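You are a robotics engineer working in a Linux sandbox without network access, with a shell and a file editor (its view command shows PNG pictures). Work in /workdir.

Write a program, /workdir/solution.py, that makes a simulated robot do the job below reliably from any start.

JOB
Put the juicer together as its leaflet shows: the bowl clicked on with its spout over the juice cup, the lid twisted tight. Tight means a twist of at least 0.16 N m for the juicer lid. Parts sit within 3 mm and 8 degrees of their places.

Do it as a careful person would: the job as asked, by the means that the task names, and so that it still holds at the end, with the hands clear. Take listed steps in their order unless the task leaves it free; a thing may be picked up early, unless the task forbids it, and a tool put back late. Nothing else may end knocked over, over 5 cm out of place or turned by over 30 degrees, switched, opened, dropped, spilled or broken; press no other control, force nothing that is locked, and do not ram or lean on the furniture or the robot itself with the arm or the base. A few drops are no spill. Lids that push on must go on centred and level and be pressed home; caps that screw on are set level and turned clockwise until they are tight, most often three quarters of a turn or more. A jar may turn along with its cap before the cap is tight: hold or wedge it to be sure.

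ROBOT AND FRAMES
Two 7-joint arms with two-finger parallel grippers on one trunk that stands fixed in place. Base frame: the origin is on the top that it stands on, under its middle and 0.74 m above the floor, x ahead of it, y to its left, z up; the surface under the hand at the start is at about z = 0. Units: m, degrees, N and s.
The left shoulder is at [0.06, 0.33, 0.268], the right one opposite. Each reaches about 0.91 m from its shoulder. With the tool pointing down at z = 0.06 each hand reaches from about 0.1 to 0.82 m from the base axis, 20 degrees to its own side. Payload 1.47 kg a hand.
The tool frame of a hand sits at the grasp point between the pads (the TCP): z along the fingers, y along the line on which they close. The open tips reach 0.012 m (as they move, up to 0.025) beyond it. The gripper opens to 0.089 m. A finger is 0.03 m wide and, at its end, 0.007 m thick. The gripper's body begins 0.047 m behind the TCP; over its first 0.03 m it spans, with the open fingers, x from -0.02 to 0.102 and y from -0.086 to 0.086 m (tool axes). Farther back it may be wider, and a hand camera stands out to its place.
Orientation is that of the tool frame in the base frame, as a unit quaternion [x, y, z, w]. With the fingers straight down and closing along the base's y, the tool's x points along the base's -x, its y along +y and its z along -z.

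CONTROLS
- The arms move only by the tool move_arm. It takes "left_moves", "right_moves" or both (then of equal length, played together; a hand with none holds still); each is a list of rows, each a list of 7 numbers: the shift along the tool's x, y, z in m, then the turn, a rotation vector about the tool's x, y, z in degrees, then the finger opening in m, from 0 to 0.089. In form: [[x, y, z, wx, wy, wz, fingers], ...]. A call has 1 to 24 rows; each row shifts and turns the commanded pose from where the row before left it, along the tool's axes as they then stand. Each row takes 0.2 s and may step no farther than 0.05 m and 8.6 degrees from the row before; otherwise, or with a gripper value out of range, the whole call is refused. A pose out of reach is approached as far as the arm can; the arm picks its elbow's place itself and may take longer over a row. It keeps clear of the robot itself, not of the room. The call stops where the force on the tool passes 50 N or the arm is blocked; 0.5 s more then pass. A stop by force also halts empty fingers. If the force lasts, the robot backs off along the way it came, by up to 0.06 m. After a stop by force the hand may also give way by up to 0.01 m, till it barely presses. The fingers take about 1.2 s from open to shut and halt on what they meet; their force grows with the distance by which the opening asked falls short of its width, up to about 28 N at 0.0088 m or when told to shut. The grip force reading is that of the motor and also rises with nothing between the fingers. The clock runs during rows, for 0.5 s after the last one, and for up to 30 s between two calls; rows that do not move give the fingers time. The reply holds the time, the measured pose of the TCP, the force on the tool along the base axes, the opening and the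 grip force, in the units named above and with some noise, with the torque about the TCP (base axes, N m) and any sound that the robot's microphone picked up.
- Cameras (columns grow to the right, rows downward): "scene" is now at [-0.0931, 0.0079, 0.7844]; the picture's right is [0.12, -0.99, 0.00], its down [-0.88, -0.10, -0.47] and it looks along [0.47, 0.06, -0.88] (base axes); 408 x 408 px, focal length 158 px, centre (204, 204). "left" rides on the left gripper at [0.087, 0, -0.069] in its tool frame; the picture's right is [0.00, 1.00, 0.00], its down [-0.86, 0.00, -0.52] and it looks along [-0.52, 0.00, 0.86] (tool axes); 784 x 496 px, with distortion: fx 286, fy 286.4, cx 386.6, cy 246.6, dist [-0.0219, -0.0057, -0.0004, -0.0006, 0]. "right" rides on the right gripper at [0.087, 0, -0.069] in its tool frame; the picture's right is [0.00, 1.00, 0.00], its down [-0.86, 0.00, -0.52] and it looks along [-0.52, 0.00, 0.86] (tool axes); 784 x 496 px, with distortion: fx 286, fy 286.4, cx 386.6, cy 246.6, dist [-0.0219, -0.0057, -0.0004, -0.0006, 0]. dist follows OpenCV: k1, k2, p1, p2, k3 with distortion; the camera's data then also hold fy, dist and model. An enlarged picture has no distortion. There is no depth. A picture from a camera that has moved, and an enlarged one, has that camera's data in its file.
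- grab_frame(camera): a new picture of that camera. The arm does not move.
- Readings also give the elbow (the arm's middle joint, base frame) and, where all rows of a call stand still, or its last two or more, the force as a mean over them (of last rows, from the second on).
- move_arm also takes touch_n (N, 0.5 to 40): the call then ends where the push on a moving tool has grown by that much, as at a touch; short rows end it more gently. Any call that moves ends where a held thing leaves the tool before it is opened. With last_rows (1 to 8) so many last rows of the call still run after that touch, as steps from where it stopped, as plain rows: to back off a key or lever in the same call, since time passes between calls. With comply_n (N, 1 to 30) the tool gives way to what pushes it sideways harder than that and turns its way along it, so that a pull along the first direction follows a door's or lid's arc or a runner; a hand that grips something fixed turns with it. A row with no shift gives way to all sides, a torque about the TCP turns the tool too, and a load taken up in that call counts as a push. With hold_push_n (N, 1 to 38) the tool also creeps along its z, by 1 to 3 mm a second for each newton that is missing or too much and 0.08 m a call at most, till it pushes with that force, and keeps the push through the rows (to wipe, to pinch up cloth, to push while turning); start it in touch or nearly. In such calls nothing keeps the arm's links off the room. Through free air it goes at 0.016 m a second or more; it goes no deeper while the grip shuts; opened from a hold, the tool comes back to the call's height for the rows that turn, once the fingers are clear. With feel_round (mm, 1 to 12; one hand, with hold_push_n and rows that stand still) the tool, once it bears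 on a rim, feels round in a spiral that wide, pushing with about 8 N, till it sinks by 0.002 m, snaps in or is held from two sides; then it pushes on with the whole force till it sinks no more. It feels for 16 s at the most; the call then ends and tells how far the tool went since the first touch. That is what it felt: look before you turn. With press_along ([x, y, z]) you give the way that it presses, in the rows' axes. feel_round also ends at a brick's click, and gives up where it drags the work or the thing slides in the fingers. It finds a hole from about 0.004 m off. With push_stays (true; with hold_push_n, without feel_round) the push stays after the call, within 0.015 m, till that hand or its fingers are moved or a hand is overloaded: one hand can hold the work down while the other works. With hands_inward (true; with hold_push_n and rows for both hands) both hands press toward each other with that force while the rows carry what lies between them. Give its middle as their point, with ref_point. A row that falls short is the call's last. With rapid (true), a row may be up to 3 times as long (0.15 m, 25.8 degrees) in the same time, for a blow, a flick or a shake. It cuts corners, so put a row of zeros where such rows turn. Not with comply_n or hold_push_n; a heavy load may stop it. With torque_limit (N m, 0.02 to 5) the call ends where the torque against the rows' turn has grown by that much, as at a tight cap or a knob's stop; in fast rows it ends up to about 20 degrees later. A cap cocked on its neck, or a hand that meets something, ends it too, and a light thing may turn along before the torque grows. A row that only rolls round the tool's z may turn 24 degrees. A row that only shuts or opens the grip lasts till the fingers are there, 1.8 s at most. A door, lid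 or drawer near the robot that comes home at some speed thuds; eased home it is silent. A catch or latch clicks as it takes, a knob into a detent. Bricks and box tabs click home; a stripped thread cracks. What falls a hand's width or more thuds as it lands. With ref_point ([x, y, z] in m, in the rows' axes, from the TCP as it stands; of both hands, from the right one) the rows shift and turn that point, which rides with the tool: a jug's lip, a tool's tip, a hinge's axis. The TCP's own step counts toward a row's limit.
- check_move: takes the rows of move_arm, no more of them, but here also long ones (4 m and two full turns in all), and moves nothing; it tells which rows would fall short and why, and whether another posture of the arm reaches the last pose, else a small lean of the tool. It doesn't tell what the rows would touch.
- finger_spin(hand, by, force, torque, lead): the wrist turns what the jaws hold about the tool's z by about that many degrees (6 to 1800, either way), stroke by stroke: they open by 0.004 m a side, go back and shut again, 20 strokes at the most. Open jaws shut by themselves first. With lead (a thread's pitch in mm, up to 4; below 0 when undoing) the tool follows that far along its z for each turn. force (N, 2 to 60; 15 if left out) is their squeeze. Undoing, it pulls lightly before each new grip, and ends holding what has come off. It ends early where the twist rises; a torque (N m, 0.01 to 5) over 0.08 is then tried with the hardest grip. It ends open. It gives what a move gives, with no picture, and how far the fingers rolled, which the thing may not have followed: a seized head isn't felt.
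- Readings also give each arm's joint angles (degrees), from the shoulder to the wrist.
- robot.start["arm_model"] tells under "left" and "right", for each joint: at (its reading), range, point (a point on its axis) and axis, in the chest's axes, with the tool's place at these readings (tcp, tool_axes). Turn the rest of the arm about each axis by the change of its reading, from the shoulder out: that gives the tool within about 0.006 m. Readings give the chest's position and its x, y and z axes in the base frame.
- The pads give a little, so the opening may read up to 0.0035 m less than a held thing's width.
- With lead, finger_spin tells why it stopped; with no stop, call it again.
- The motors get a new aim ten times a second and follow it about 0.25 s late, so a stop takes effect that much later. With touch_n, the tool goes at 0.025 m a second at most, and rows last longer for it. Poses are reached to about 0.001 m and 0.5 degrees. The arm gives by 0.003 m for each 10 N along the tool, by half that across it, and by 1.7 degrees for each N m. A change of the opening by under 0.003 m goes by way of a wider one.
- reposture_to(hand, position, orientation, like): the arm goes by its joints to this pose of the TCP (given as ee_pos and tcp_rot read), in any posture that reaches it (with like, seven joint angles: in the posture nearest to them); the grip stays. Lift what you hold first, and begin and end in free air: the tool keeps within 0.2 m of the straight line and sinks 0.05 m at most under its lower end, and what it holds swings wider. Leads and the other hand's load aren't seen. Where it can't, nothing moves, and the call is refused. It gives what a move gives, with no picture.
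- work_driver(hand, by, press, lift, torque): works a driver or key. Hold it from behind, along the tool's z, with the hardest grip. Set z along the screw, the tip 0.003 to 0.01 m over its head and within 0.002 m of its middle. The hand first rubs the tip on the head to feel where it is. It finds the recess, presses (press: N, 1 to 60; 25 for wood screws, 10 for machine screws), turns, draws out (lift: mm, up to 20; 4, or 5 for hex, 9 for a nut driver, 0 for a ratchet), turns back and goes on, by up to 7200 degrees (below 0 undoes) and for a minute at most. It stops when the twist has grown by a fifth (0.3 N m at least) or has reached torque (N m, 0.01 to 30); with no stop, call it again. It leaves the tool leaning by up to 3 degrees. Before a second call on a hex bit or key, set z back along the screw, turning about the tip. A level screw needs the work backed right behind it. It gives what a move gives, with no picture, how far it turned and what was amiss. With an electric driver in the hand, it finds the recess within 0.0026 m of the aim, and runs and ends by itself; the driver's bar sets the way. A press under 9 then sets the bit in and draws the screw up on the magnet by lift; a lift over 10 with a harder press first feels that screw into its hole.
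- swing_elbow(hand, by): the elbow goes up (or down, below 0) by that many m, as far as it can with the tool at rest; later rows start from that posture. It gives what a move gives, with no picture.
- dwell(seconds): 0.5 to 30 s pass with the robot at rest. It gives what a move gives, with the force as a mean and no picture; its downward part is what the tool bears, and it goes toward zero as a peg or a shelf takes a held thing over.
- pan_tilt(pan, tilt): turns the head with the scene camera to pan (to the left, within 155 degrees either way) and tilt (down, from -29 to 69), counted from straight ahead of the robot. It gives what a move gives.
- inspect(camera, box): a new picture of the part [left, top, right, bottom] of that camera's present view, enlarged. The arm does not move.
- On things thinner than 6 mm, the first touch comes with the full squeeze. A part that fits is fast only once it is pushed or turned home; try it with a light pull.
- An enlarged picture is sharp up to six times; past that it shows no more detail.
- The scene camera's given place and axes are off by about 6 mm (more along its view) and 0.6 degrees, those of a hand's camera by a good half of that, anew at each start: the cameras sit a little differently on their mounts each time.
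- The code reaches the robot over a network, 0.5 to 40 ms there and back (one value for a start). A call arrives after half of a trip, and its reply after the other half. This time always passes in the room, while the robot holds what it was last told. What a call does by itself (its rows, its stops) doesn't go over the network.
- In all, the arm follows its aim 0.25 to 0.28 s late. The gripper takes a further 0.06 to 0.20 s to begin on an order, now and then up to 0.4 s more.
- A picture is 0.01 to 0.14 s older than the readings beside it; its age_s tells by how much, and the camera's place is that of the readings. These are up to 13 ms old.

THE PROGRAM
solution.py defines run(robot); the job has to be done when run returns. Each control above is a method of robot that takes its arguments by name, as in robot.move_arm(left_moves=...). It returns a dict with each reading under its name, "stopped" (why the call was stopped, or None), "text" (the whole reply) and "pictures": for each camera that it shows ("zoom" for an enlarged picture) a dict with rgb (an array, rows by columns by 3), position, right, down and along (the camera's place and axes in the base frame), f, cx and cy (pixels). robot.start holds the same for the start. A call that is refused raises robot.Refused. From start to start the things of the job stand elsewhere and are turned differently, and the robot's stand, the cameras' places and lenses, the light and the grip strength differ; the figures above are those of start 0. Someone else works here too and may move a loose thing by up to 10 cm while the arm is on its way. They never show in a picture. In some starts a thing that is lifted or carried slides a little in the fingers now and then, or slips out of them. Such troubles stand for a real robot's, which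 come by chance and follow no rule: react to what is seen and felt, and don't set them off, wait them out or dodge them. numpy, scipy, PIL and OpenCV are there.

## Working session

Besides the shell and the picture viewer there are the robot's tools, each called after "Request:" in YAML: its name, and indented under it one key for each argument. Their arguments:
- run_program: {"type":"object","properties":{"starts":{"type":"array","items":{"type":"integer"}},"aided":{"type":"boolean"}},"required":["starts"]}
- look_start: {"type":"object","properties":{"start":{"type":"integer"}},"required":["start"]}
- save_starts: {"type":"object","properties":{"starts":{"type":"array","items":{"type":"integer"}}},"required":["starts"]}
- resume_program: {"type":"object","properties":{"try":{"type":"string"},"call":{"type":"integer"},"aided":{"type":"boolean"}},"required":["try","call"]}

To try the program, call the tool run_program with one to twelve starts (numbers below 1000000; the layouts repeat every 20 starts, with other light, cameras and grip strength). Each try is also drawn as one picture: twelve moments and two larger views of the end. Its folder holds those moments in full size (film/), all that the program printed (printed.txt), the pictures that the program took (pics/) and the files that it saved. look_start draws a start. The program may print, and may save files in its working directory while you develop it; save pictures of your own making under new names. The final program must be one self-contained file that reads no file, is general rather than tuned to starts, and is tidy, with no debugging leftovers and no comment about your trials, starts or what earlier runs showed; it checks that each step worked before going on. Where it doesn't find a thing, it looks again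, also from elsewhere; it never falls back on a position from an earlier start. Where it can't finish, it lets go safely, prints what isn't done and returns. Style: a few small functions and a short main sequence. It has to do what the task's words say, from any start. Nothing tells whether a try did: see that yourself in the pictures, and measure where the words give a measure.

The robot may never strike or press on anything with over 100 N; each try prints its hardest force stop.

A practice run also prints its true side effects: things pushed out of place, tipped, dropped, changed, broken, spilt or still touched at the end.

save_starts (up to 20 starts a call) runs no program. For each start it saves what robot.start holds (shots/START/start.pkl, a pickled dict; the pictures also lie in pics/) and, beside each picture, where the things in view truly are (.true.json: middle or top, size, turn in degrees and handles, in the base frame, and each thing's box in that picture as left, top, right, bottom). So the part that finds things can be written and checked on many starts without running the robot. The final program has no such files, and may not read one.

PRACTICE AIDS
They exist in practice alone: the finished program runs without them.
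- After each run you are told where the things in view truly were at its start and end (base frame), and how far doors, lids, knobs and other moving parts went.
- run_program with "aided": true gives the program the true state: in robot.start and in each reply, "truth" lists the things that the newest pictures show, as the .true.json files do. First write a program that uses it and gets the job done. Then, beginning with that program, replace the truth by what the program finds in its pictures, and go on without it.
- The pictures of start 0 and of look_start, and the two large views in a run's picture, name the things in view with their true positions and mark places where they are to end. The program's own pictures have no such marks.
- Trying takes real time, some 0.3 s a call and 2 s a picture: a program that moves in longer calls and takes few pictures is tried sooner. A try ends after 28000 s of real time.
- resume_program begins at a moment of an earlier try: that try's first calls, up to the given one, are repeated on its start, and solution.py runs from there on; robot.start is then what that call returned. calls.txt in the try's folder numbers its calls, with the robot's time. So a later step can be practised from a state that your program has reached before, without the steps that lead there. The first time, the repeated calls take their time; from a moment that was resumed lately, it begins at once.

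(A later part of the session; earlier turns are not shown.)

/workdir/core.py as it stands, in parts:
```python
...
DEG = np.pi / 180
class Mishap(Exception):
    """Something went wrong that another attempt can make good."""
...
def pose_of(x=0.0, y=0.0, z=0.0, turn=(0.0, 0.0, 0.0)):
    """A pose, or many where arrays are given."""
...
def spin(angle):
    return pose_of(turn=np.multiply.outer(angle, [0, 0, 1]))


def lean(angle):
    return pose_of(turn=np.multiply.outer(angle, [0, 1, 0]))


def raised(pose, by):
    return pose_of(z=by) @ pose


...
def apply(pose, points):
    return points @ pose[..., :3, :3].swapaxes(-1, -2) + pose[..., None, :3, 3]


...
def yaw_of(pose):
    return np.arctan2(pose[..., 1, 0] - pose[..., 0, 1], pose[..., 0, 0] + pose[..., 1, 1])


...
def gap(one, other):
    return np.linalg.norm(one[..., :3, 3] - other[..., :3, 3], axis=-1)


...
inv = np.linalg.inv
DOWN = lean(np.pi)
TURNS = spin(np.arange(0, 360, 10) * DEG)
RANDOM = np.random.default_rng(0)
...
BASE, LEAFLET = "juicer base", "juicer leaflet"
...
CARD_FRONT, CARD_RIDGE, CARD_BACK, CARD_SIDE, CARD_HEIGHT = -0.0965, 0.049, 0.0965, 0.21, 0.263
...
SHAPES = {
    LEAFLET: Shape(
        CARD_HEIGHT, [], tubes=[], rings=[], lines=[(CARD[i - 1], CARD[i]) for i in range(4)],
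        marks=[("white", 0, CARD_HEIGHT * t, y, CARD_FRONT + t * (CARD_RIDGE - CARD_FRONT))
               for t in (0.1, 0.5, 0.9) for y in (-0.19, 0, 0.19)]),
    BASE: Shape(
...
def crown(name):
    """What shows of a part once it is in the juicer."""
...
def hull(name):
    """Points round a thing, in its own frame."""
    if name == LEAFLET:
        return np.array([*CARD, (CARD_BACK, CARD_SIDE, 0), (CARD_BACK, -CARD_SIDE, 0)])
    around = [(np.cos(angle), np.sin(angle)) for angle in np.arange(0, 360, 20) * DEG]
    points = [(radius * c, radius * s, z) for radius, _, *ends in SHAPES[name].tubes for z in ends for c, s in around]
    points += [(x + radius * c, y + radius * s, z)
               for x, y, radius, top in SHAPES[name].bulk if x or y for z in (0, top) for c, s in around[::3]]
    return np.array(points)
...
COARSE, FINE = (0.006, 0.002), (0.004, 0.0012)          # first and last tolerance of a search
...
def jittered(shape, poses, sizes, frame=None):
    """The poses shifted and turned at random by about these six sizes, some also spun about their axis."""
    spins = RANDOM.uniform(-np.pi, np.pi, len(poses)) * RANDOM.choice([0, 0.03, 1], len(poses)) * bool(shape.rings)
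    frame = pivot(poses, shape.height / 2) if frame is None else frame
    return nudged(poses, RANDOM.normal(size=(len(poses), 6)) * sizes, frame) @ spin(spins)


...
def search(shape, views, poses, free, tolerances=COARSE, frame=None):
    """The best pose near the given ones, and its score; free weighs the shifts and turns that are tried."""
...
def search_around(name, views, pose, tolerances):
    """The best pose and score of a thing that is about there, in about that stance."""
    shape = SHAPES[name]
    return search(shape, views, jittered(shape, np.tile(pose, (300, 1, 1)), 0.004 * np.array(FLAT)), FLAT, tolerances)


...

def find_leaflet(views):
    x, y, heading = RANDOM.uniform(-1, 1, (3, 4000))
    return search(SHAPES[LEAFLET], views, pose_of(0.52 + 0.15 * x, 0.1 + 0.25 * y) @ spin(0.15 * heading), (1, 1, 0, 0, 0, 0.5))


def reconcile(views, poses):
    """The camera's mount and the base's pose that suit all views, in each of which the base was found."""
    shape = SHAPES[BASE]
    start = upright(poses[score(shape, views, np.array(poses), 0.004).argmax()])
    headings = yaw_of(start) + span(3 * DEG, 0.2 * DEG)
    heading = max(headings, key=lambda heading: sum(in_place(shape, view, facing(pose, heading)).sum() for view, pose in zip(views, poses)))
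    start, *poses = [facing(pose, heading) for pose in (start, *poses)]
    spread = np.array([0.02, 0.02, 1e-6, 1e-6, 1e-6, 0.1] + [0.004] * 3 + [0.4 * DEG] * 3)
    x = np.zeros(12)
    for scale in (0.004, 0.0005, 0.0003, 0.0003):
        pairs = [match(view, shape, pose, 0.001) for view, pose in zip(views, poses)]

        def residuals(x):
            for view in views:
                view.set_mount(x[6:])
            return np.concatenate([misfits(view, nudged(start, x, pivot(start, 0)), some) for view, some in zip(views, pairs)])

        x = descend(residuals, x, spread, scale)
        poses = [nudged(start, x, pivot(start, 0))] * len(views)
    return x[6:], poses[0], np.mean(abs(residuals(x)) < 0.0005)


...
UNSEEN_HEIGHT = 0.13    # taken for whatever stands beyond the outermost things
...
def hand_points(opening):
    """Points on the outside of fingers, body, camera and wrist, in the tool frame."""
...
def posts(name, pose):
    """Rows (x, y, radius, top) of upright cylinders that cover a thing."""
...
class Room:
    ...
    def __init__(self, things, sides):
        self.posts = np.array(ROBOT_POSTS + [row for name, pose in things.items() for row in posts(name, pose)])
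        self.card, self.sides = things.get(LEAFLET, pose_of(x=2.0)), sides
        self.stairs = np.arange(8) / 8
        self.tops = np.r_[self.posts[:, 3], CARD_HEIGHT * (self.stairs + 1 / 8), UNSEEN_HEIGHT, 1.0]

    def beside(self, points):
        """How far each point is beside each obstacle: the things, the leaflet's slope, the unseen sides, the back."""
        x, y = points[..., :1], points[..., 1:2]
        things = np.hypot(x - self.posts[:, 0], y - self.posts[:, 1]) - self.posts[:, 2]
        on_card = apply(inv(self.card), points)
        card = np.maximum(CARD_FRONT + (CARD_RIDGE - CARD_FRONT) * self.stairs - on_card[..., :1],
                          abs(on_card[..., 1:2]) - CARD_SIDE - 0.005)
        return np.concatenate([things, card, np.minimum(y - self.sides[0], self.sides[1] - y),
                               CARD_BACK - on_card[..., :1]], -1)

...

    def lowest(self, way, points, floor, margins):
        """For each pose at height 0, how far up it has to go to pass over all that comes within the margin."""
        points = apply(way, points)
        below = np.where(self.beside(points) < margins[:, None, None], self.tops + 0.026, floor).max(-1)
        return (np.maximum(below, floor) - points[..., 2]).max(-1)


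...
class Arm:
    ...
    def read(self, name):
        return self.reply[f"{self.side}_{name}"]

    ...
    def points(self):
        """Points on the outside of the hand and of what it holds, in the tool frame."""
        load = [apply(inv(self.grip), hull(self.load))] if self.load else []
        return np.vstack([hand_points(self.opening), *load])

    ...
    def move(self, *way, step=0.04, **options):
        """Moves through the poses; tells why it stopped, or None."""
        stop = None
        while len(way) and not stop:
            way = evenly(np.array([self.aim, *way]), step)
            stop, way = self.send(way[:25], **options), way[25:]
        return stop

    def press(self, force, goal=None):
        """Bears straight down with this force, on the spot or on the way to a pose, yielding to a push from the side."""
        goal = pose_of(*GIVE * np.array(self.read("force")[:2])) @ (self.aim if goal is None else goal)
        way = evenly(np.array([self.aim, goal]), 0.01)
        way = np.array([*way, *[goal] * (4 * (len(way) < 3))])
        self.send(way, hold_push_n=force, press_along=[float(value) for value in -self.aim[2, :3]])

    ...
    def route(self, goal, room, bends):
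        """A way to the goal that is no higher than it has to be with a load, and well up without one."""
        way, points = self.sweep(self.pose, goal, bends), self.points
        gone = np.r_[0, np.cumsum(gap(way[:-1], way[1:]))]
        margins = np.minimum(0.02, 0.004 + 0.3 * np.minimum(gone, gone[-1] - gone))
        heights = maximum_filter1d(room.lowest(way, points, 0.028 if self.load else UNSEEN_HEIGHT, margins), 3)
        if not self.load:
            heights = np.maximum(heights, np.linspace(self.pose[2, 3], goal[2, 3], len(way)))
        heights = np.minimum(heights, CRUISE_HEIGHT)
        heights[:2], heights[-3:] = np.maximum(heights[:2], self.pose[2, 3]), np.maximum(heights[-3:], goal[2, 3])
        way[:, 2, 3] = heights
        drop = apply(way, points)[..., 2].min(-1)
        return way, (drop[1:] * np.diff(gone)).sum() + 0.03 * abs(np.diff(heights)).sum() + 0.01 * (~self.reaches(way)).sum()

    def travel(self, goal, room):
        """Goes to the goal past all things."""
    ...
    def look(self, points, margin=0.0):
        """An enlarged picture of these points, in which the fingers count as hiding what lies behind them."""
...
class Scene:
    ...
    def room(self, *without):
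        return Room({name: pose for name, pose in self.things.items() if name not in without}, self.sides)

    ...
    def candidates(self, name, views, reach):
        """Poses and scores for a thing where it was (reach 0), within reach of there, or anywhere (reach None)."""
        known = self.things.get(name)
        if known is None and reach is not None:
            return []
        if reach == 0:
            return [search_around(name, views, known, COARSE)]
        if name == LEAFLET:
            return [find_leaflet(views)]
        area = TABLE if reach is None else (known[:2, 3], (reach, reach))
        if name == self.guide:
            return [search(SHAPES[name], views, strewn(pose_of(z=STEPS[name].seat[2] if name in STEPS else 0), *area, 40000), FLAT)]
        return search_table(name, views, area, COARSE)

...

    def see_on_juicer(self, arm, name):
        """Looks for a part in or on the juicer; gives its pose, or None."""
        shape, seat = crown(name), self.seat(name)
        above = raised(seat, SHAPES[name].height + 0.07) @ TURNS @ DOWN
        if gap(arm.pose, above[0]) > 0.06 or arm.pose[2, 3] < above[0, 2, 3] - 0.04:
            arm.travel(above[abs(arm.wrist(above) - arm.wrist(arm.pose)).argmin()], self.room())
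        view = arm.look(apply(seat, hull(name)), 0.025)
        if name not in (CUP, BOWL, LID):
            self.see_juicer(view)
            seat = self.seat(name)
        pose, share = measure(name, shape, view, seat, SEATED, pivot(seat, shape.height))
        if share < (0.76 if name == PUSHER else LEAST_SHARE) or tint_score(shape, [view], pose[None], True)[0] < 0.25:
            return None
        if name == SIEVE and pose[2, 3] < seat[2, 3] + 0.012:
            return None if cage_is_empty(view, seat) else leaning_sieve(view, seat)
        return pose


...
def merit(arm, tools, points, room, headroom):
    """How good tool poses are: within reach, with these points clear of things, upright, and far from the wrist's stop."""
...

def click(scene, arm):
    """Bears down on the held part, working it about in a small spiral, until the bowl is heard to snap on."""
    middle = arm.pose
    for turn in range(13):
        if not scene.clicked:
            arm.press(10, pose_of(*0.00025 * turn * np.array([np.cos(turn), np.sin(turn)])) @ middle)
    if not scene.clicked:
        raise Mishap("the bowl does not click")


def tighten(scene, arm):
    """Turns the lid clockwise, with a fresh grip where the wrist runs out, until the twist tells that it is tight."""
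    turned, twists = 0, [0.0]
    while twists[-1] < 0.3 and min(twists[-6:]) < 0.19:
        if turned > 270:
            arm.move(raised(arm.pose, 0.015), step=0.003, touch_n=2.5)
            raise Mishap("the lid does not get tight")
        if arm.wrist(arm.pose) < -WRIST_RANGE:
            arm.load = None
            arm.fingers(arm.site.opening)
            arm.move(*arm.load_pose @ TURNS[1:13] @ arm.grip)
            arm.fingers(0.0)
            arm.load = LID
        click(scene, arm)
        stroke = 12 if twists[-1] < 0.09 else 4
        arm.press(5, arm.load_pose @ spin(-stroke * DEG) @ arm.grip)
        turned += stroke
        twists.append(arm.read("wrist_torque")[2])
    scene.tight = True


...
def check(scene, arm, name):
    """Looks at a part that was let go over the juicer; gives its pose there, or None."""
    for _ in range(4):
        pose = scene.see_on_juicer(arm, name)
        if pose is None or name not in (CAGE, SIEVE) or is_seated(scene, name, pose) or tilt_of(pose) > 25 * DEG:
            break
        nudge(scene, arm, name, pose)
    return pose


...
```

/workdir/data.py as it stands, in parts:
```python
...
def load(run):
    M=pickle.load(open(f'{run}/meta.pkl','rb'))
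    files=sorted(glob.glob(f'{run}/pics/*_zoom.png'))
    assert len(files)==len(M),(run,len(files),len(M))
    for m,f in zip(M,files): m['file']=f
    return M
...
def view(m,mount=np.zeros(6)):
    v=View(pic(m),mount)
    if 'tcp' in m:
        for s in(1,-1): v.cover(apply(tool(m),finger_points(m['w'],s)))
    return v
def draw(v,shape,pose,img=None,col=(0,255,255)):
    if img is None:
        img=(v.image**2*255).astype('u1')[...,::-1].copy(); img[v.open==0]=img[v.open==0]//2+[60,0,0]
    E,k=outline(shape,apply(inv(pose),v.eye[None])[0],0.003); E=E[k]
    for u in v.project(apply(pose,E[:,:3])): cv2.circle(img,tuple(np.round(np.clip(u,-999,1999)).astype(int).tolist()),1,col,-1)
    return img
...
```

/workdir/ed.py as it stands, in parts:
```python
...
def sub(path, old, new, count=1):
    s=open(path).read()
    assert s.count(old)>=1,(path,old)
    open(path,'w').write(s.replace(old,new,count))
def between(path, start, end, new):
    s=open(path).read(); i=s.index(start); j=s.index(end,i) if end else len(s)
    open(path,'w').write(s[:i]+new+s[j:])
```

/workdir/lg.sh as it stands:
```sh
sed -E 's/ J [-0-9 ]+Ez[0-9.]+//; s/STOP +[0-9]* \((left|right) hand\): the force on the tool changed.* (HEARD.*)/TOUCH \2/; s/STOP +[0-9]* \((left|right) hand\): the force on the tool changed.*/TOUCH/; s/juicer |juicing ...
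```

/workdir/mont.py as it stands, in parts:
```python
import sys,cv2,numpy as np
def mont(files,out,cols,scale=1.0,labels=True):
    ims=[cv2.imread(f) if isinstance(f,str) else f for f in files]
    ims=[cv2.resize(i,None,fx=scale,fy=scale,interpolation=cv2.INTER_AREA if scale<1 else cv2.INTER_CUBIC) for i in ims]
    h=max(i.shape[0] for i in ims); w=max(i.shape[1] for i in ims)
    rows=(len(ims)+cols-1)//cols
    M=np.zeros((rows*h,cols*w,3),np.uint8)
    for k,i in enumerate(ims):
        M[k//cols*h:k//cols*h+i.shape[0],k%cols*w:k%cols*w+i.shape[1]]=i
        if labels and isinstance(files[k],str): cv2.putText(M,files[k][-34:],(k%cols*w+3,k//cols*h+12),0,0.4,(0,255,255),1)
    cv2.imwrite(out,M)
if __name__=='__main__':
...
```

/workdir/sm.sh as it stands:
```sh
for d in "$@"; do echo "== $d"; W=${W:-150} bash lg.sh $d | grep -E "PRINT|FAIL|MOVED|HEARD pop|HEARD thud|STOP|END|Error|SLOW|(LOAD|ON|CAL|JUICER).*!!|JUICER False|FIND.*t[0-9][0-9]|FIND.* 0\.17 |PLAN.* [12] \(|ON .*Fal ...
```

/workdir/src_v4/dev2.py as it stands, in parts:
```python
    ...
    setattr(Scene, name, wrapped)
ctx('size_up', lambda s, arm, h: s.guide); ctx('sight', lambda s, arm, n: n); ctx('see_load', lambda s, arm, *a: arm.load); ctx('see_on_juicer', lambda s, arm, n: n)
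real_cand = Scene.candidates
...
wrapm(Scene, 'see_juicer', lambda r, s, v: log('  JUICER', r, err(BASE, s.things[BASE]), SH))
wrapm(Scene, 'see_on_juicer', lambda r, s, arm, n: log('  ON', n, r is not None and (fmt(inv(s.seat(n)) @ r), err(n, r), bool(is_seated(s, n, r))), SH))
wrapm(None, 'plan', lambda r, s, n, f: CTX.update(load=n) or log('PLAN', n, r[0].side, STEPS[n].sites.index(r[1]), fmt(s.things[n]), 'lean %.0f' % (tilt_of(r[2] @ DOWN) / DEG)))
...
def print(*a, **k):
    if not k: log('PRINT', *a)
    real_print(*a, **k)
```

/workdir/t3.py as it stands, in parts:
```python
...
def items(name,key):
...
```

```bash
cd /workdir && python - <<'E'
import glob,pickle,re,json,numpy as np
for d in sorted(glob.glob('runs/02[5-8]_*')):
    try: L=open(d+'/log.txt').read(); M=pickle.load(open(d+'/meta.pkl','rb'))
    except Exception: continue
    m=re.search(r'FIND juicer leaflet None ([\d.]+) \(([-\d.]+) ([-\d.]+) [-\d.]+ y([-\d]+)',L)
    if not m: continue
    t=M[-1]['truth'].get('juicer leaflet')
    far=max((tt['centre'][0]+tt['size'][0]/2,n) for n,tt in M[0]['truth'].items() if 'leaflet' not in n)
    print(d,m.group(1),'dx %.0f dy %.0f'%(float(m.group(2))-1000*t['centre'][0],float(m.group(3))-1000*t['centre'][1]),'yaw',m.group(4),t['yaw'],t['centre'],t['size'], 'far %.3f %s'%(far[0]-t['centre'][0],far[1]))
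E
python - <<'E'
import glob,json
for s in range(20):
    T={}
    for f in glob.glob('/workdir/shots/%d/pics/*.true.json'%s):
        for t in json.load(open(f))['things']: T[t['name']]=t
    L=T['juicer leaflet']['centre']
    print(s,L,[(n[-6:],round(t['centre'][0]-L[0],3)) for n,t in T.items() if t['centre'][0]>L[0]-0.02 and 'leaf' not in n])
E
```

```text
runs/025_start1 0.56 dx -3 dy 4 yaw 0 -90.0 [0.5, 0.139, 0.133] [0.42, 0.193, 0.265] far -0.010 juicing bowl
runs/025_start7 0.52 dx -4 dy 2 yaw 0 -90.0 [0.496, 0.05, 0.133] [0.42, 0.193, 0.265] far 0.072 auger
runs/027_start1 0.57 dx -2 dy 4 yaw 0 -90.0 [0.5, 0.139, 0.133] [0.42, 0.193, 0.265] far -0.010 juicing bowl
runs/027_start12 0.47 dx -4 dy 2 yaw 0 -90.0 [0.546, 0.1, 0.133] [0.42, 0.193, 0.265] far -0.018 juicer sieve
runs/027_start13 0.70 dx 1 dy -6 yaw 0 -90.0 [0.546, 0.1, 0.133] [0.42, 0.193, 0.265] far -0.025 juicing bowl
runs/027_start7 0.52 dx -4 dy 3 yaw 0 -90.0 [0.496, 0.05, 0.133] [0.42, 0.193, 0.265] far 0.072 auger
runs/027_start9 0.69 dx 2 dy -8 yaw 1 -90.0 [0.546, 0.1, 0.133] [0.42, 0.193, 0.265] far -0.018 juicer lid
runs/028_start14 0.47 dx 3 dy -7 yaw -1 -90.0 [0.496, 0.05, 0.133] [0.42, 0.193, 0.265] far -0.007 juicer sieve
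runs/028_start15 0.58 dx 1 dy -6 yaw -0 -90.0 [0.496, 0.1, 0.133] [0.42, 0.193, 0.265] far -0.053 right juicer tray
runs/028_start16 0.60 dx 8 dy 7 yaw 1 -90.0 [0.546, 0.1, 0.133] [0.42, 0.193, 0.265] far 0.058 auger
runs/028_start17 0.62 dx 17 dy -8 yaw 1 -90.0 [0.546, 0.1, 0.133] [0.42, 0.193, 0.265] far 0.076 pusher
runs/028_start18 0.50 dx -2 dy -5 yaw 0 -90.0 [0.546, 0.1, 0.133] [0.42, 0.193, 0.265] far -0.036 wiper cage
runs/028_start19 0.50 dx 8 dy 0 yaw -0 -90.0 [0.546, 0.1, 0.133] [0.42, 0.193, 0.265] far 0.061 pusher
runs/028_start7 0.52 dx -4 dy 3 yaw 0 -90.0 [0.496, 0.05, 0.133] [0.42, 0.193, 0.265] far 0.072 auger
0 [0.496, 0.05, 0.133] []
1 [0.5, 0.139, 0.133] []
2 [0.546, 0.15, 0.133] []
3 [0.546, 0.1, 0.133] []
4 [0.546, 0.1, 0.133] [('pusher', 0.01)]
5 [0.546, 0.1, 0.133] []
6 [0.55, 0.065, 0.133] [('pusher', 0.013)]
7 [0.496, 0.05, 0.133] [('auger', 0.045)]
8 [0.546, 0.05, 0.133] []
9 [0.546, 0.1, 0.133] []
10 [0.492, 0.146, 0.133] []
11 [0.546, 0.1, 0.133] [(' sieve', 0.009)]
12 [0.546, 0.1, 0.133] []
13 [0.546, 0.1, 0.133] []
14 [0.496, 0.05, 0.133] []
15 [0.496, 0.1, 0.133] []
16 [0.546, 0.1, 0.133] [('auger', 0.031), ('ce cup', 0.025)]
17 [0.546, 0.1, 0.133] [('pusher', 0.052)]
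18 [0.546, 0.1, 0.133] []
19 [0.546, 0.1, 0.133] [('pusher', 0.037)]
```

```bash
cd /workdir && cat data.py && cat > t27.py <<'E'
from data import *
from mont import mont
import glob,re
out=[]
for d in sorted(glob.glob('runs/02[7-8]_*')):
    M=load(d); ms=M[:3]; V=[view(m,np.zeros(6)) for m in ms]
    t=M[-1]['truth'][LEAFLET]; T=pose_of(*t['centre'][:2])
    p,s=find_leaflet(V)
    sh=SHAPES[LEAFLET]
    res=[]
    for tol in ((0.008,0.002),):
        q,s2=search(sh,V[1:],jittered(sh,np.tile(p,(500,1,1)),0.008*np.array([1,1,0,0,0,1])),(1,1,0,0,0,0.5),tol)
        res.append('%s %.2f y%.1f'%(((q-T)[:2,3]*1000).round(),s2,yaw_of(q)/DEG))
    print(d,((p-T)[:2,3]*1000).round(),'%.2f'%s,res)
    if d.endswith('17') or d.endswith('14'):
        for m,v in zip(ms,V):
            img=cv2.imread(m['file']); draw(v,sh,T,img); out.append(cv2.resize(img,(784,496)))
mont(out,'v/a.png',3,0.66)
E
python t27.py
```

```text
import pickle,cv2,glob,numpy as np
def load(run):
    M=pickle.load(open(f'{run}/meta.pkl','rb'))
    files=sorted(glob.glob(f'{run}/pics/*_zoom.png'))
    assert len(files)==len(M),(run,len(files),len(M))
    for m,f in zip(M,files): m['file']=f
    return M
def pic(m):
    return dict(m['pic'],rgb=cv2.imread(m['file'])[...,::-1])
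from core import *
np.set_printoptions(precision=4,suppress=True,linewidth=200)
def tpose(t):
    a = np.radians(t['yaw']); off = {BOWL: [-0.0185, 0.0235], BASE: [0, 0.0365]}.get(t['name'], [0, 0])
    return pose_of(*t['centre'][:2], t['foot_top_z'][0]) @ spin(a) @ pose_of(*off)
def tool(m): return pose_of(*m['tcp'],Rotation.from_quat(m['rot']).as_rotvec())
def view(m,mount=np.zeros(6)):
    v=View(pic(m),mount)
    if 'tcp' in m:
        for s in(1,-1): v.cover(apply(tool(m),finger_points(m['w'],s)))
    return v
def draw(v,shape,pose,img=None,col=(0,255,255)):
    if img is None:
        img=(v.image**2*255).astype('u1')[...,::-1].copy(); img[v.open==0]=img[v.open==0]//2+[60,0,0]
    E,k=outline(shape,apply(inv(pose),v.eye[None])[0],0.003); E=E[k]
    for u in v.project(apply(pose,E[:,:3])): cv2.circle(img,tuple(np.round(np.clip(u,-999,1999)).astype(int).tolist()),1,col,-1)
    return img
def fmt(T): return '(%.1f %.1f %.1f y%.1f t%.1f)' % (*T[:3, 3] * 1000, yaw_of(T) / DEG, tilt_of(T) / DEG)
runs/027_start1 [-2.  4.] 0.57 ['[-2.  4.] 0.62 y0.0']
runs/027_start12 [-4.  2.] 0.46 ['[-4.  3.] 0.55 y0.2']
runs/027_start13 [ 1. -7.] 0.71 ['[-6. 12.] 0.56 y0.4']
runs/027_start7 [-4.  3.] 0.51 ['[-4.  6.] 0.51 y0.6']
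runs/027_start9 [ 2. -8.] 0.69 ['[-4.  4.] 0.51 y-0.0']
runs/028_start14 [ 2. -6.] 0.50 ['[-2.  4.] 0.52 y0.0']
runs/028_start15 [ 2. -8.] 0.58 ['[ 2. -6.] 0.56 y-0.1']
runs/028_start16 [8. 7.] 0.60 ['[-3.  3.] 0.59 y-0.1']
runs/028_start17 [16. -9.] 0.63 ['[-1. -0.] 0.54 y-0.1']
runs/028_start18 [-3. -7.] 0.49 ['[-3. -6.] 0.58 y0.1']
runs/028_start19 [7. 1.] 0.50 ['[-1.  6.] 0.58 y0.1']
runs/028_start7 [-5.  2.] 0.52 ['[-4.  2.] 0.52 y0.0']
```

View /workdir/v/a.png

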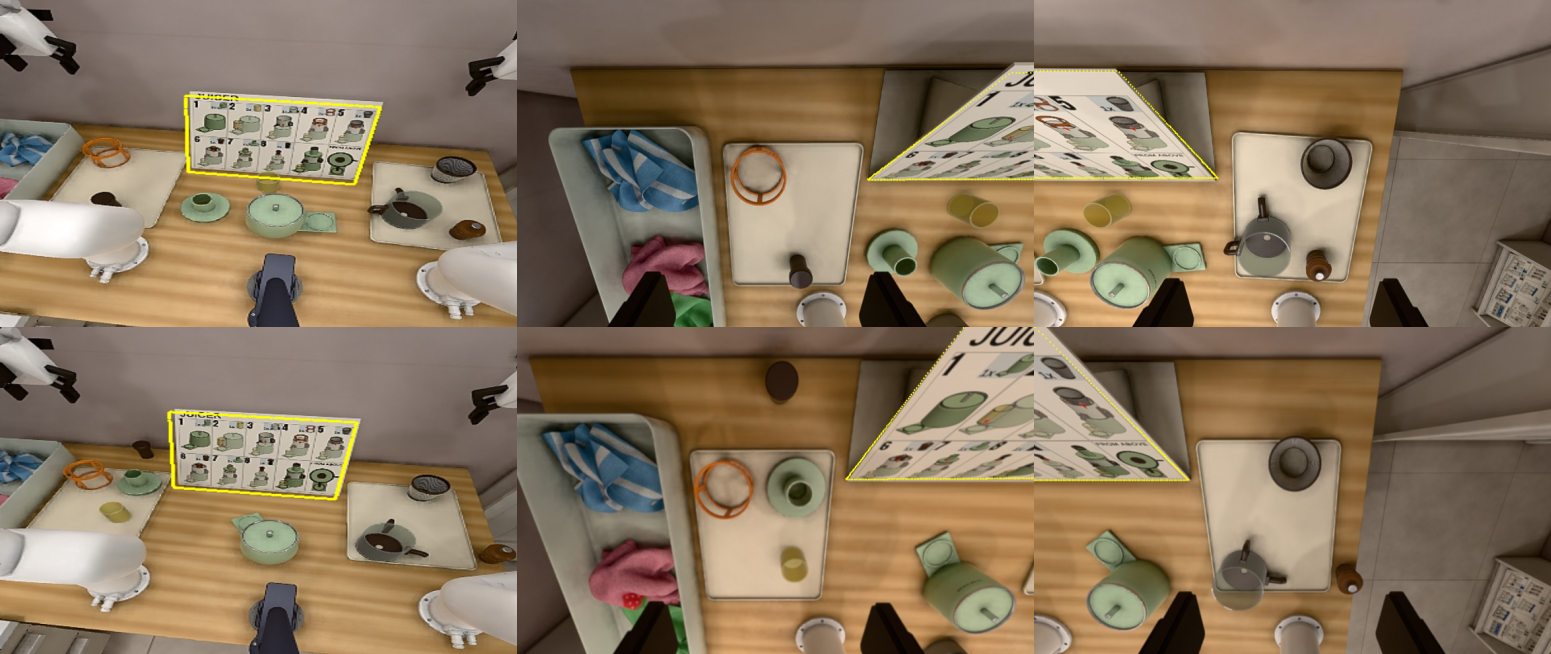

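```bash
cd /workdir && cat > t28.py <<'E'
from data import *
# contact poses against the wall in start 17
for p,y,zd,w in (((594.1,444.9,88.1),-47,(6.7,-8.6),.0726),((585.2,457.1,421.0),124,(5,-8),.0726),((584.2,426.8,421),-120,(5,8.6),.0726),((581.9,445.5,422.1),64,(5,8.6),.0726)):
    for s in (1,-1):
        T=pose_of(*np.array(p)/1000)@spin(y*DEG)@DOWN@lean(s*10*DEG)
        if T[:2,2]@zd>0:
            P=hand_points(w); Q=apply(T,P); i=Q[:,0].argmax()
            print(p,y,s,'max x %.4f'%Q[i,0],P[i])
E
python t28.py
```

```text
(594.1, 444.9, 88.1) -47 -1 max x 0.6562 [-0.015   0.0777 -0.04  ]
(585.2, 457.1, 421.0) 124 1 max x 0.6553 [ 0.107 -0.02  -0.056]
(584.2, 426.8, 421) -120 1 max x 0.6554 [ 0.015   0.0777 -0.04  ]
(581.9, 445.5, 422.1) 64 -1 max x 0.6551 [-0.015  -0.0777 -0.04  ]
```

```bash
cd /workdir && python - <<'E'
from ed import *
sub(A,'''        self.tops = np.r_[self.posts[:, 3], CARD_HEIGHT * (self.stairs + 1 / 8), UNSEEN_HEIGHT, 1.0]''','''        self.tops = np.r_[self.posts[:, 3], CARD_HEIGHT * (self.stairs + 1 / 8), UNSEEN_HEIGHT]''')
sub(A,'''the things, the leaflet's slope, the unseen sides, the back."""''','''the things, the leaflet's slope, the unseen sides."""''')
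between(A,'''        return np.concatenate([things, card, np.minimum(y''','''    def lowest(''','''        return np.concatenate([things, card, np.minimum(y - self.sides[0], self.sides[1] - y)], -1)

    def before_wall(self, points):
        """For each set of points, how far it keeps from the wall that the leaflet stands at."""
        return CARD_BACK - apply(inv(self.card), points)[..., 0].max(-1)

    def clearance(self, points):
        """For each set of points, its least distance from the things; table and wall count fivefold."""
        return np.minimum(np.maximum(self.beside(points), points[..., 2:] - self.tops).min((-1, -2)),
                          5 * np.minimum(points[..., 2].min(-1) - 0.006, self.before_wall(points)))

''')
sub(A,'''        return np.vstack([hand_points(self.opening), *load])''','''        return np.vstack([hand_points(max(self.opening, self.read("grip_width"))), *load])''')
sub(A,'''        heights = maximum_filter1d(room.lowest''','''        way[:, 0, 3] -= np.maximum(0, margins - room.before_wall(apply(way, points)))
        heights = maximum_filter1d(room.lowest''')
between(D,'def find_leaflet(views):','def reconcile','''def find_leaflet(views):
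    """The leaflet's pose and score: roughly by all views, then by those from the hands, which are truer."""
    shape, free = SHAPES[LEAFLET], np.array([1, 1, 0, 0, 0, 0.5])
    x, y, heading = RANDOM.uniform(-1, 1, (3, 4000))
    pose, _ = search(shape, views, pose_of(0.52 + 0.15 * x, 0.1 + 0.25 * y) @ spin(0.15 * heading), free)
    return search(shape, views[1:], jittered(shape, np.tile(pose, (500, 1, 1)), 0.008 * free), free)


''')
sub(J,'''        if reach == 0:
            return [search_around(name, views, known, COARSE)]
        if name == LEAFLET:
            return [find_leaflet(views)]
''','''        if name == LEAFLET:
            return [find_leaflet(views) if known is None else (known, 1.0)]
        if reach == 0:
            return [search_around(name, views, known, COARSE)]
''')
between(J,'def click(scene, arm):','def tighten','''def click(scene, arm):
    """Bears down on the held part until the bowl is heard to snap on, easing it up and aside for each new push."""
    middle = arm.pose
    for turn in range(8):
        if turn and not scene.clicked:
            arm.move(pose_of(*0.0004 * turn * np.array([np.cos(2.4 * turn), np.sin(2.4 * turn)]), 0.009) @ middle, step=0.002)
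            arm.press(4)
        if not scene.clicked:
            arm.press(10)
    return scene.clicked


''')
sub(J,'''        click(scene, arm)
        stroke = 12 if twists[-1] < 0.09 else 4
        arm.press(5,''','''        if not click(scene, arm) and turned > 20:
            raise Mishap("the bowl does not click")
        stroke = 12 if twists[-1] < 0.1 else 4
        arm.press(10,''')
between(J,'''    def see_on_juicer(self, arm, name):''','''        view = arm.look(apply(seat, hull(name)), 0.025)''','''    def see_on_juicer(self, arm, name, anew):
        """Looks for a part in or on the juicer, from where the hand is or anew from right above; gives its pose, or None."""
        shape, seat = crown(name), self.seat(name)
        above = raised(seat, SHAPES[name].height + 0.07) @ TURNS @ DOWN
        if anew or gap(arm.pose, above[0]) > 0.06 or arm.pose[2, 3] < above[0, 2, 3] - 0.04:
            arm.travel(above[merit(arm, above, arm.points, self.room(), 0.0).argmax()], self.room())
''')
sub(J,'''        pose = scene.see_on_juicer(arm, name)
''','''        pose = scene.see_on_juicer(arm, name, False)
        if pose is None:
            pose = scene.see_on_juicer(arm, name, True)
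''')
E
sed -i "s/ctx('see_on_juicer', lambda s, arm, n: n)/ctx('see_on_juicer', lambda s, arm, n, a: n)/; s/wrapm(Scene, 'see_on_juicer', lambda r, s, arm, n:/wrapm(Scene, 'see_on_juicer', lambda r, s, arm, n, a:/" src/dev2.py src/dev.py; grep -n "see_on_juicer" src/dev*.py | cut -c1-150; bash dev.sh; python -c "import solution"
```

```text
src/dev2.py:31:ctx('size_up', lambda s, arm, h: s.guide); ctx('sight', lambda s, arm, n: n); ctx('see_load', lambda s, arm, *a: arm.load); ctx('see_on
src/dev2.py:44:wrapm(Scene, 'see_on_juicer', lambda r, s, arm, n, a: log('  ON', n, r is not None and (fmt(inv(s.seat(n)) @ r), err(n, r), bool(is_sea
```

Request:
run_program:
  starts: [37,27,36,39,29,24]
  aided: true

```text
start 37: the program ran to its end; ended at 438 s after 272 calls; force stops 0; side effects: none; picture: runs/032_start37/film.png
truly, at the start (base frame, m): juicer base middle [0.245, 0.06, 0.066], turned 123.0 degrees; wiper cage middle [0.441, 0.538, 0.042], turned -90.0 degrees; juicer sieve middle [0.483, -0.312, 0.043], turned -99.0 degrees; auger middle [0.243, -0.433, 0.039], turned -168.0 degrees; pusher middle [0.598, 0.442, 0.038], turned 99.0 degrees; juice cup middle [0.285, 0.41, 0.037], turned -14.0 degrees; juicing bowl middle [0.261, -0.228, 0.047], turned -12.0 degrees; juicer lid middle [0.436, 0.408, 0.041], turned -90.0 degrees; juicer leaflet middle [0.546, 0.1, 0.133], turned -90.0 degrees; right juicer tray middle [0.358, -0.265, 0.006], turned -90.0 degrees
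truly, at the end (base frame, m): juicer base middle [0.245, 0.06, 0.066], turned 123.0 degrees; wiper cage middle [0.214, 0.039, 0.142], turned 170.0 degrees; juicer sieve middle [0.214, 0.038, 0.143], turned -41.0 degrees; pusher middle [0.214, 0.04, 0.225], turned -135.0 degrees; juice cup middle [0.297, 0.094, 0.042], turned -23.0 degrees; juicing bowl middle [0.224, 0.069, 0.143], turned 123.0 degrees; juicer lid middle [0.214, 0.04, 0.21], turned 154.0 degrees; left juicer tray middle [0.341, 0.473, 0.006], turned -90.0 degrees; right juicer tray middle [0.356, -0.265, 0.006], turned -90.0 degrees
the juice cup is in place
the juicing bowl is in place
the wiper cage is in place
the juicer sieve is in place
the auger is in place
the juicer lid is in place
the pusher needs another grip; trying again
the pusher is in place

start 27: the program ran to its end; ended at 405 s after 254 calls; force stops 0; side effects: none; picture: runs/032_start27/film.png
truly, at the start (base frame, m): juicer base middle [0.191, 0.107, 0.066], turned 49.0 degrees; wiper cage middle [0.426, 0.498, 0.042], turned -13.0 degrees; juicer sieve middle [0.32, -0.427, 0.043], turned -67.0 degrees; auger middle [0.541, -0.304, 0.039], turned 115.0 degrees; pusher middle [0.24, 0.446, 0.042], turned -105.0 degrees; juice cup middle [0.267, 0.346, 0.037], turned -104.0 degrees; juicing bowl middle [0.293, -0.25, 0.047], turned -165.0 degrees; juicer lid middle [0.408, 0.35, 0.041], turned -90.0 degrees; juicer leaflet middle [0.496, 0.05, 0.133], turned -90.0 degrees; left juicer tray middle [0.313, 0.415, 0.006], turned -90.0 degrees; right juicer tray middle [0.35, -0.33, 0.006], turned -95.0 degrees
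truly, at the end (base frame, m): juicer base middle [0.191, 0.107, 0.066], turned 49.0 degrees; wiper cage middle [0.164, 0.131, 0.142], turned -89.0 degrees; juicer sieve middle [0.164, 0.131, 0.143], turned -96.0 degrees; pusher middle [0.163, 0.131, 0.225], turned 159.0 degrees; juice cup middle [0.239, 0.066, 0.042], turned -125.0 degrees; juicing bowl middle [0.194, 0.13, 0.143], turned 51.0 degrees; juicer lid middle [0.163, 0.131, 0.21], turned 86.0 degrees; right juicer tray middle [0.35, -0.33, 0.006], turned -95.0 degrees; left juicer tray middle [0.313, 0.415, 0.006], turned -90.0 degrees
the juice cup is in place
the juicing bowl is in place
the wiper cage is in place
the juicer sieve is in place
the auger is in place
the juicer lid is in place
the pusher is in place

start 36: the program ran to its end; ended at 409 s after 246 calls; force stops 0; side effects: none; picture: runs/032_start36/film.png
truly, at the start (base frame, m): juicer base middle [0.303, 0.102, 0.066], turned -117.0 degrees; wiper cage middle [0.454, 0.55, 0.042], turned -78.0 degrees; juicer sieve middle [0.28, -0.336, 0.043], turned 91.0 degrees; auger middle [0.577, -0.224, 0.039], turned -156.0 degrees; pusher middle [0.251, 0.56, 0.042], turned 38.0 degrees; juice cup middle [0.571, 0.385, 0.033], turned 22.0 degrees; juicing bowl middle [0.285, -0.175, 0.047], turned -169.0 degrees; juicer lid middle [0.395, 0.398, 0.041], turned -77.0 degrees; juicer leaflet middle [0.546, 0.1, 0.133], turned -90.0 degrees; right juicer tray middle [0.358, -0.265, 0.006], turned -90.0 degrees; left juicer tray middle [0.343, 0.472, 0.006], turned -91.0 degrees
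truly, at the end (base frame, m): juicer base middle [0.303, 0.102, 0.066], turned -117.0 degrees; wiper cage middle [0.334, 0.085, 0.142], turned -149.0 degrees; juicer sieve middle [0.333, 0.085, 0.143], turned 138.0 degrees; pusher middle [0.335, 0.085, 0.225], turned 71.0 degrees; juice cup middle [0.245, 0.13, 0.042], turned 76.0 degrees; juicing bowl middle [0.305, 0.08, 0.143], turned -118.0 degrees; juicer lid middle [0.335, 0.085, 0.21], turned 162.0 degrees; right juicer tray middle [0.358, -0.265, 0.006], turned -90.0 degrees; left juicer tray middle [0.343, 0.472, 0.006], turned -91.0 degrees
the juice cup is in place
the juicing bowl is in place
the wiper cage is in place
the juicer sieve is in place
the auger is in place
the juicer lid is in place
the pusher is in place

start 39: the program ran to its end; ended at 433 s after 264 calls; force stops 0; side effects: none; picture: runs/032_start39/film.png
truly, at the start (base frame, m): juicer base middle [0.298, 0.013, 0.066], turned 21.0 degrees; wiper cage middle [0.345, 0.26, 0.038], turned 1.0 degrees; juicer sieve middle [0.242, -0.19, 0.043], turned 120.0 degrees; auger middle [0.263, -0.316, 0.043], turned -34.0 degrees; pusher middle [0.583, 0.49, 0.038], turned -149.0 degrees; juice cup middle [0.244, 0.47, 0.037], turned -55.0 degrees; juicing bowl middle [0.453, -0.32, 0.047], turned 86.0 degrees; juicer lid middle [0.447, 0.407, 0.041], turned -90.0 degrees; juicer leaflet middle [0.546, 0.1, 0.133], turned -90.0 degrees; right juicer tray middle [0.325, -0.269, 0.006], turned -89.0 degrees
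truly, at the end (base frame, m): juicer base middle [0.298, 0.013, 0.066], turned 21.0 degrees; wiper cage middle [0.284, 0.047, 0.142], turned -39.0 degrees; juicer sieve middle [0.283, 0.047, 0.143], turned 140.0 degrees; pusher middle [0.285, 0.047, 0.225], turned 16.0 degrees; juice cup middle [0.32, -0.046, 0.042], turned -59.0 degrees; juicing bowl middle [0.311, 0.031, 0.143], turned 20.0 degrees; juicer lid middle [0.285, 0.047, 0.21], turned 169.0 degrees; left juicer tray middle [0.353, 0.473, 0.006], turned -90.0 degrees; right juicer tray middle [0.325, -0.269, 0.006], turned -89.0 degrees
the juice cup is in place
the juicing bowl is in place
the wiper cage is in place
the juicer sieve is in place
the auger is in place
the juicer lid is in place
the pusher is in place

start 29: the program ran to its end; ended at 387 s after 235 calls; force stops 0; side effects: none; picture: runs/032_start29/film.png
truly, at the start (base frame, m): juicer base middle [0.299, 0.154, 0.066], turned 134.0 degrees; wiper cage middle [0.476, 0.528, 0.042], turned -90.0 degrees; juicer sieve middle [0.413, -0.362, 0.043], turned -70.0 degrees; auger middle [0.28, -0.352, 0.043], turned -79.0 degrees; pusher middle [0.348, 0.359, 0.042], turned 34.0 degrees; juice cup middle [0.304, 0.541, 0.037], turned 179.0 degrees; juicing bowl middle [0.325, -0.211, 0.047], turned -89.0 degrees; juicer lid middle [0.472, 0.398, 0.041], turned -90.0 degrees; juicer leaflet middle [0.546, 0.1, 0.133], turned -90.0 degrees; right juicer tray middle [0.358, -0.265, 0.006], turned -90.0 degrees
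truly, at the end (base frame, m): juicer base middle [0.299, 0.154, 0.066], turned 134.0 degrees; wiper cage middle [0.272, 0.128, 0.142], turned -157.0 degrees; juicer sieve middle [0.271, 0.128, 0.143], turned 3.0 degrees; pusher middle [0.272, 0.129, 0.225], turned -18.0 degrees; juice cup middle [0.344, 0.199, 0.042], turned -82.0 degrees; juicing bowl middle [0.277, 0.159, 0.143], turned 134.0 degrees; juicer lid middle [0.273, 0.129, 0.211], turned 110.0 degrees; left juicer tray middle [0.376, 0.463, 0.006], turned -90.0 degrees; right juicer tray middle [0.358, -0.265, 0.006], turned -90.0 degrees
the juice cup is in place
the juicing bowl is in place
the wiper cage is in place
the juicer sieve is in place
the auger is in place
the juicer lid is in place
the pusher is in place

start 24: the program ran to its end; ended at 385 s after 237 calls; force stops 0; side effects: none; picture: runs/032_start24/film.png
truly, at the start (base frame, m): juicer base middle [0.307, 0.217, 0.066], turned -104.0 degrees; wiper cage middle [0.467, 0.528, 0.042], turned -90.0 degrees; juicer sieve middle [0.441, -0.284, 0.043], turned -95.0 degrees; auger middle [0.295, -0.354, 0.043], turned 15.0 degrees; pusher middle [0.556, 0.559, 0.038], turned -174.0 degrees; juice cup middle [0.353, 0.389, 0.037], turned -127.0 degrees; juicing bowl middle [0.23, -0.004, 0.043], turned -141.0 degrees; juicer lid middle [0.462, 0.398, 0.041], turned -90.0 degrees; juicer leaflet middle [0.546, 0.1, 0.133], turned -90.0 degrees; left juicer tray middle [0.367, 0.463, 0.006], turned -90.0 degrees
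truly, at the end (base frame, m): juicer base middle [0.307, 0.217, 0.066], turned -104.0 degrees; wiper cage middle [0.342, 0.207, 0.142], turned -142.0 degrees; juicer sieve middle [0.342, 0.206, 0.143], turned -42.0 degrees; pusher middle [0.343, 0.207, 0.225], turned -96.0 degrees; juice cup middle [0.246, 0.231, 0.042], turned -173.0 degrees; juicing bowl middle [0.314, 0.195, 0.143], turned -103.0 degrees; juicer lid middle [0.342, 0.208, 0.21], turned 121.0 degrees; left juicer tray middle [0.367, 0.463, 0.006], turned -90.0 degrees; right juicer tray middle [0.352, -0.287, 0.006], turned -84.0 degrees
the juice cup is in place
the juicing bowl is in place
the wiper cage is in place
the juicer sieve is in place
the auger is in place
the juicer lid is in place
the pusher is in place
```

```bash
cd /workdir; bash sm.sh runs/032_*; W=170 bash lg.sh runs/032_start24 | grep -E "PLAN|MOVED" ; grep -h "tray" runs/032_start24/log.txt | head
```

```text
== runs/032_start24
  SLOW calibrate 11s
  SLOW calibrate 13s
  ON sieve ('(12.4 8.8 6.5 y0 t12.5)', 'd(-1.6 0.8 0.6) Tt11', False) [0.78, 0.79, 0.78, 0.62, 0.62, 0.6]
  ON auger ('(2.2 -0.8 -1.3 y0 t1.5)', 'd(-1.8 -2.4 -1.3) !! Tt0', True) [0.71, 0.66, 0.66, 0.78, 0.82, 0.71]
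END  cup 1.5/0 t0 bowl 1.4/0 t0 dy1 cage 1.2/0 t0 ieve 2.2/0 t0 uger 0.6/0 t0  lid 0.4/0 t0 sher 1.3/0 t0
== runs/032_start27
  SLOW calibrate 11s
  SLOW calibrate 13s
  ON sieve ('(-4.3 -17.9 7.9 y-0 t15.3)', 'd(-0.4 0.8 0.5) Tt13', False) [0.71, 0.75, 0.74, 0.63, 0.65, 0.64]
  LOAD auger (160.5 116.8 213.5 y-100 t9.9) d(-0.5 -6.6 0.9) !! Tt0 [0.56, 0.59, 0.6] slid 13.4
END  cup 0.7/0 t0 bowl 0.8/0 t0 dy2 cage 0.5/0 t0 ieve 0.5/0 t0 uger 1.0/0 t0  lid 0.5/0 t0 sher 0.5/0 t0
== runs/032_start29
  SLOW calibrate 11s
  SLOW calibrate 13s
END  cup 1.1/0 t0 bowl 0.8/0 t0 dy0 cage 1.0/0 t0 ieve 1.9/0 t0 uger 0.8/0 t0  lid 0.4/1 t0 sher 0.8/0 t0
== runs/032_start36
  SLOW calibrate 11s
  SLOW calibrate 13s
  ON auger ('(2.8 -1.5 -2.0 y-0 t1.5)', 'd(-2.1 -1.8 -2.0) !! Tt0', True) [0.77, 0.78, 0.75, 0.78, 0.81, 0.81]
187 330s l press (335.2 84.5 239.4 y-97 t0.1) F [-2.3, 1.1, 4.2] Tz -0.02 w46.6  HEARD pop
END  cup 1.6/0 t0 bowl 1.1/0 t0 dy-1 cage 1.6/0 t0 ieve 2.6/0 t0 uger 0.7/0 t0  lid 0.7/0 t0 sher 0.7/0 t0
== runs/032_start37
  SLOW calibrate 11s
  SLOW calibrate 13s
  ON sieve ('(-15.9 0.9 6.6 y-0 t12.6)', 'd(-2.1 0.2 -0.4) Tt13', False) [0.76, 0.75, 0.75, 0.64, 0.67, 0.63]
  ON auger ('(-0.5 3.0 -0.9 y0 t1.7)', 'd(-1.5 -2.5 -0.9) !! Tt0', True) [0.73, 0.68, 0.67, 0.84, 0.85, 0.86]
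PLAN pusher left 1 (602.9 440.7 0.5 y77 t0.0) lean 50
PRINT the pusher needs another grip; trying again
END  cup 1.4/0 t0 bowl 0.6/0 t0 dy0 cage 1.2/0 t0 ieve 2.2/0 t0 uger 0.4/0 t0  lid 0.4/0 t0 sher 0.4/0 t0
== runs/032_start39
  SLOW calibrate 11s
  SLOW calibrate 12s
END  cup 0.8/0 t0 bowl 0.7/0 t0 dy-1 cage 0.9/0 t0 ieve 1.9/0 t0 uger 1.1/0 t0  lid 0.1/0 t0 sher 0.1/0 t0
PLAN cup left 0 (351.0 389.3 1.0 y151 t0.0) lean 0
PLAN bowl left 0 (255.1 -13.4 1.1 y-150 t0.0) lean 0
PLAN cage left 0 (464.1 526.4 1.5 y179 t0.0) lean 0
PLAN sieve right 0 (435.3 -282.6 1.4 y-28 t0.0) lean 0
PLAN auger right 0 (289.8 -354.1 2.7 y-136 t0.0) lean 0
PLAN lid left 0 (459.2 397.7 1.4 y-155 t0.0) lean 0
PLAN pusher left 0 (552.3 555.6 -0.2 y-143 t0.0) lean 10
```

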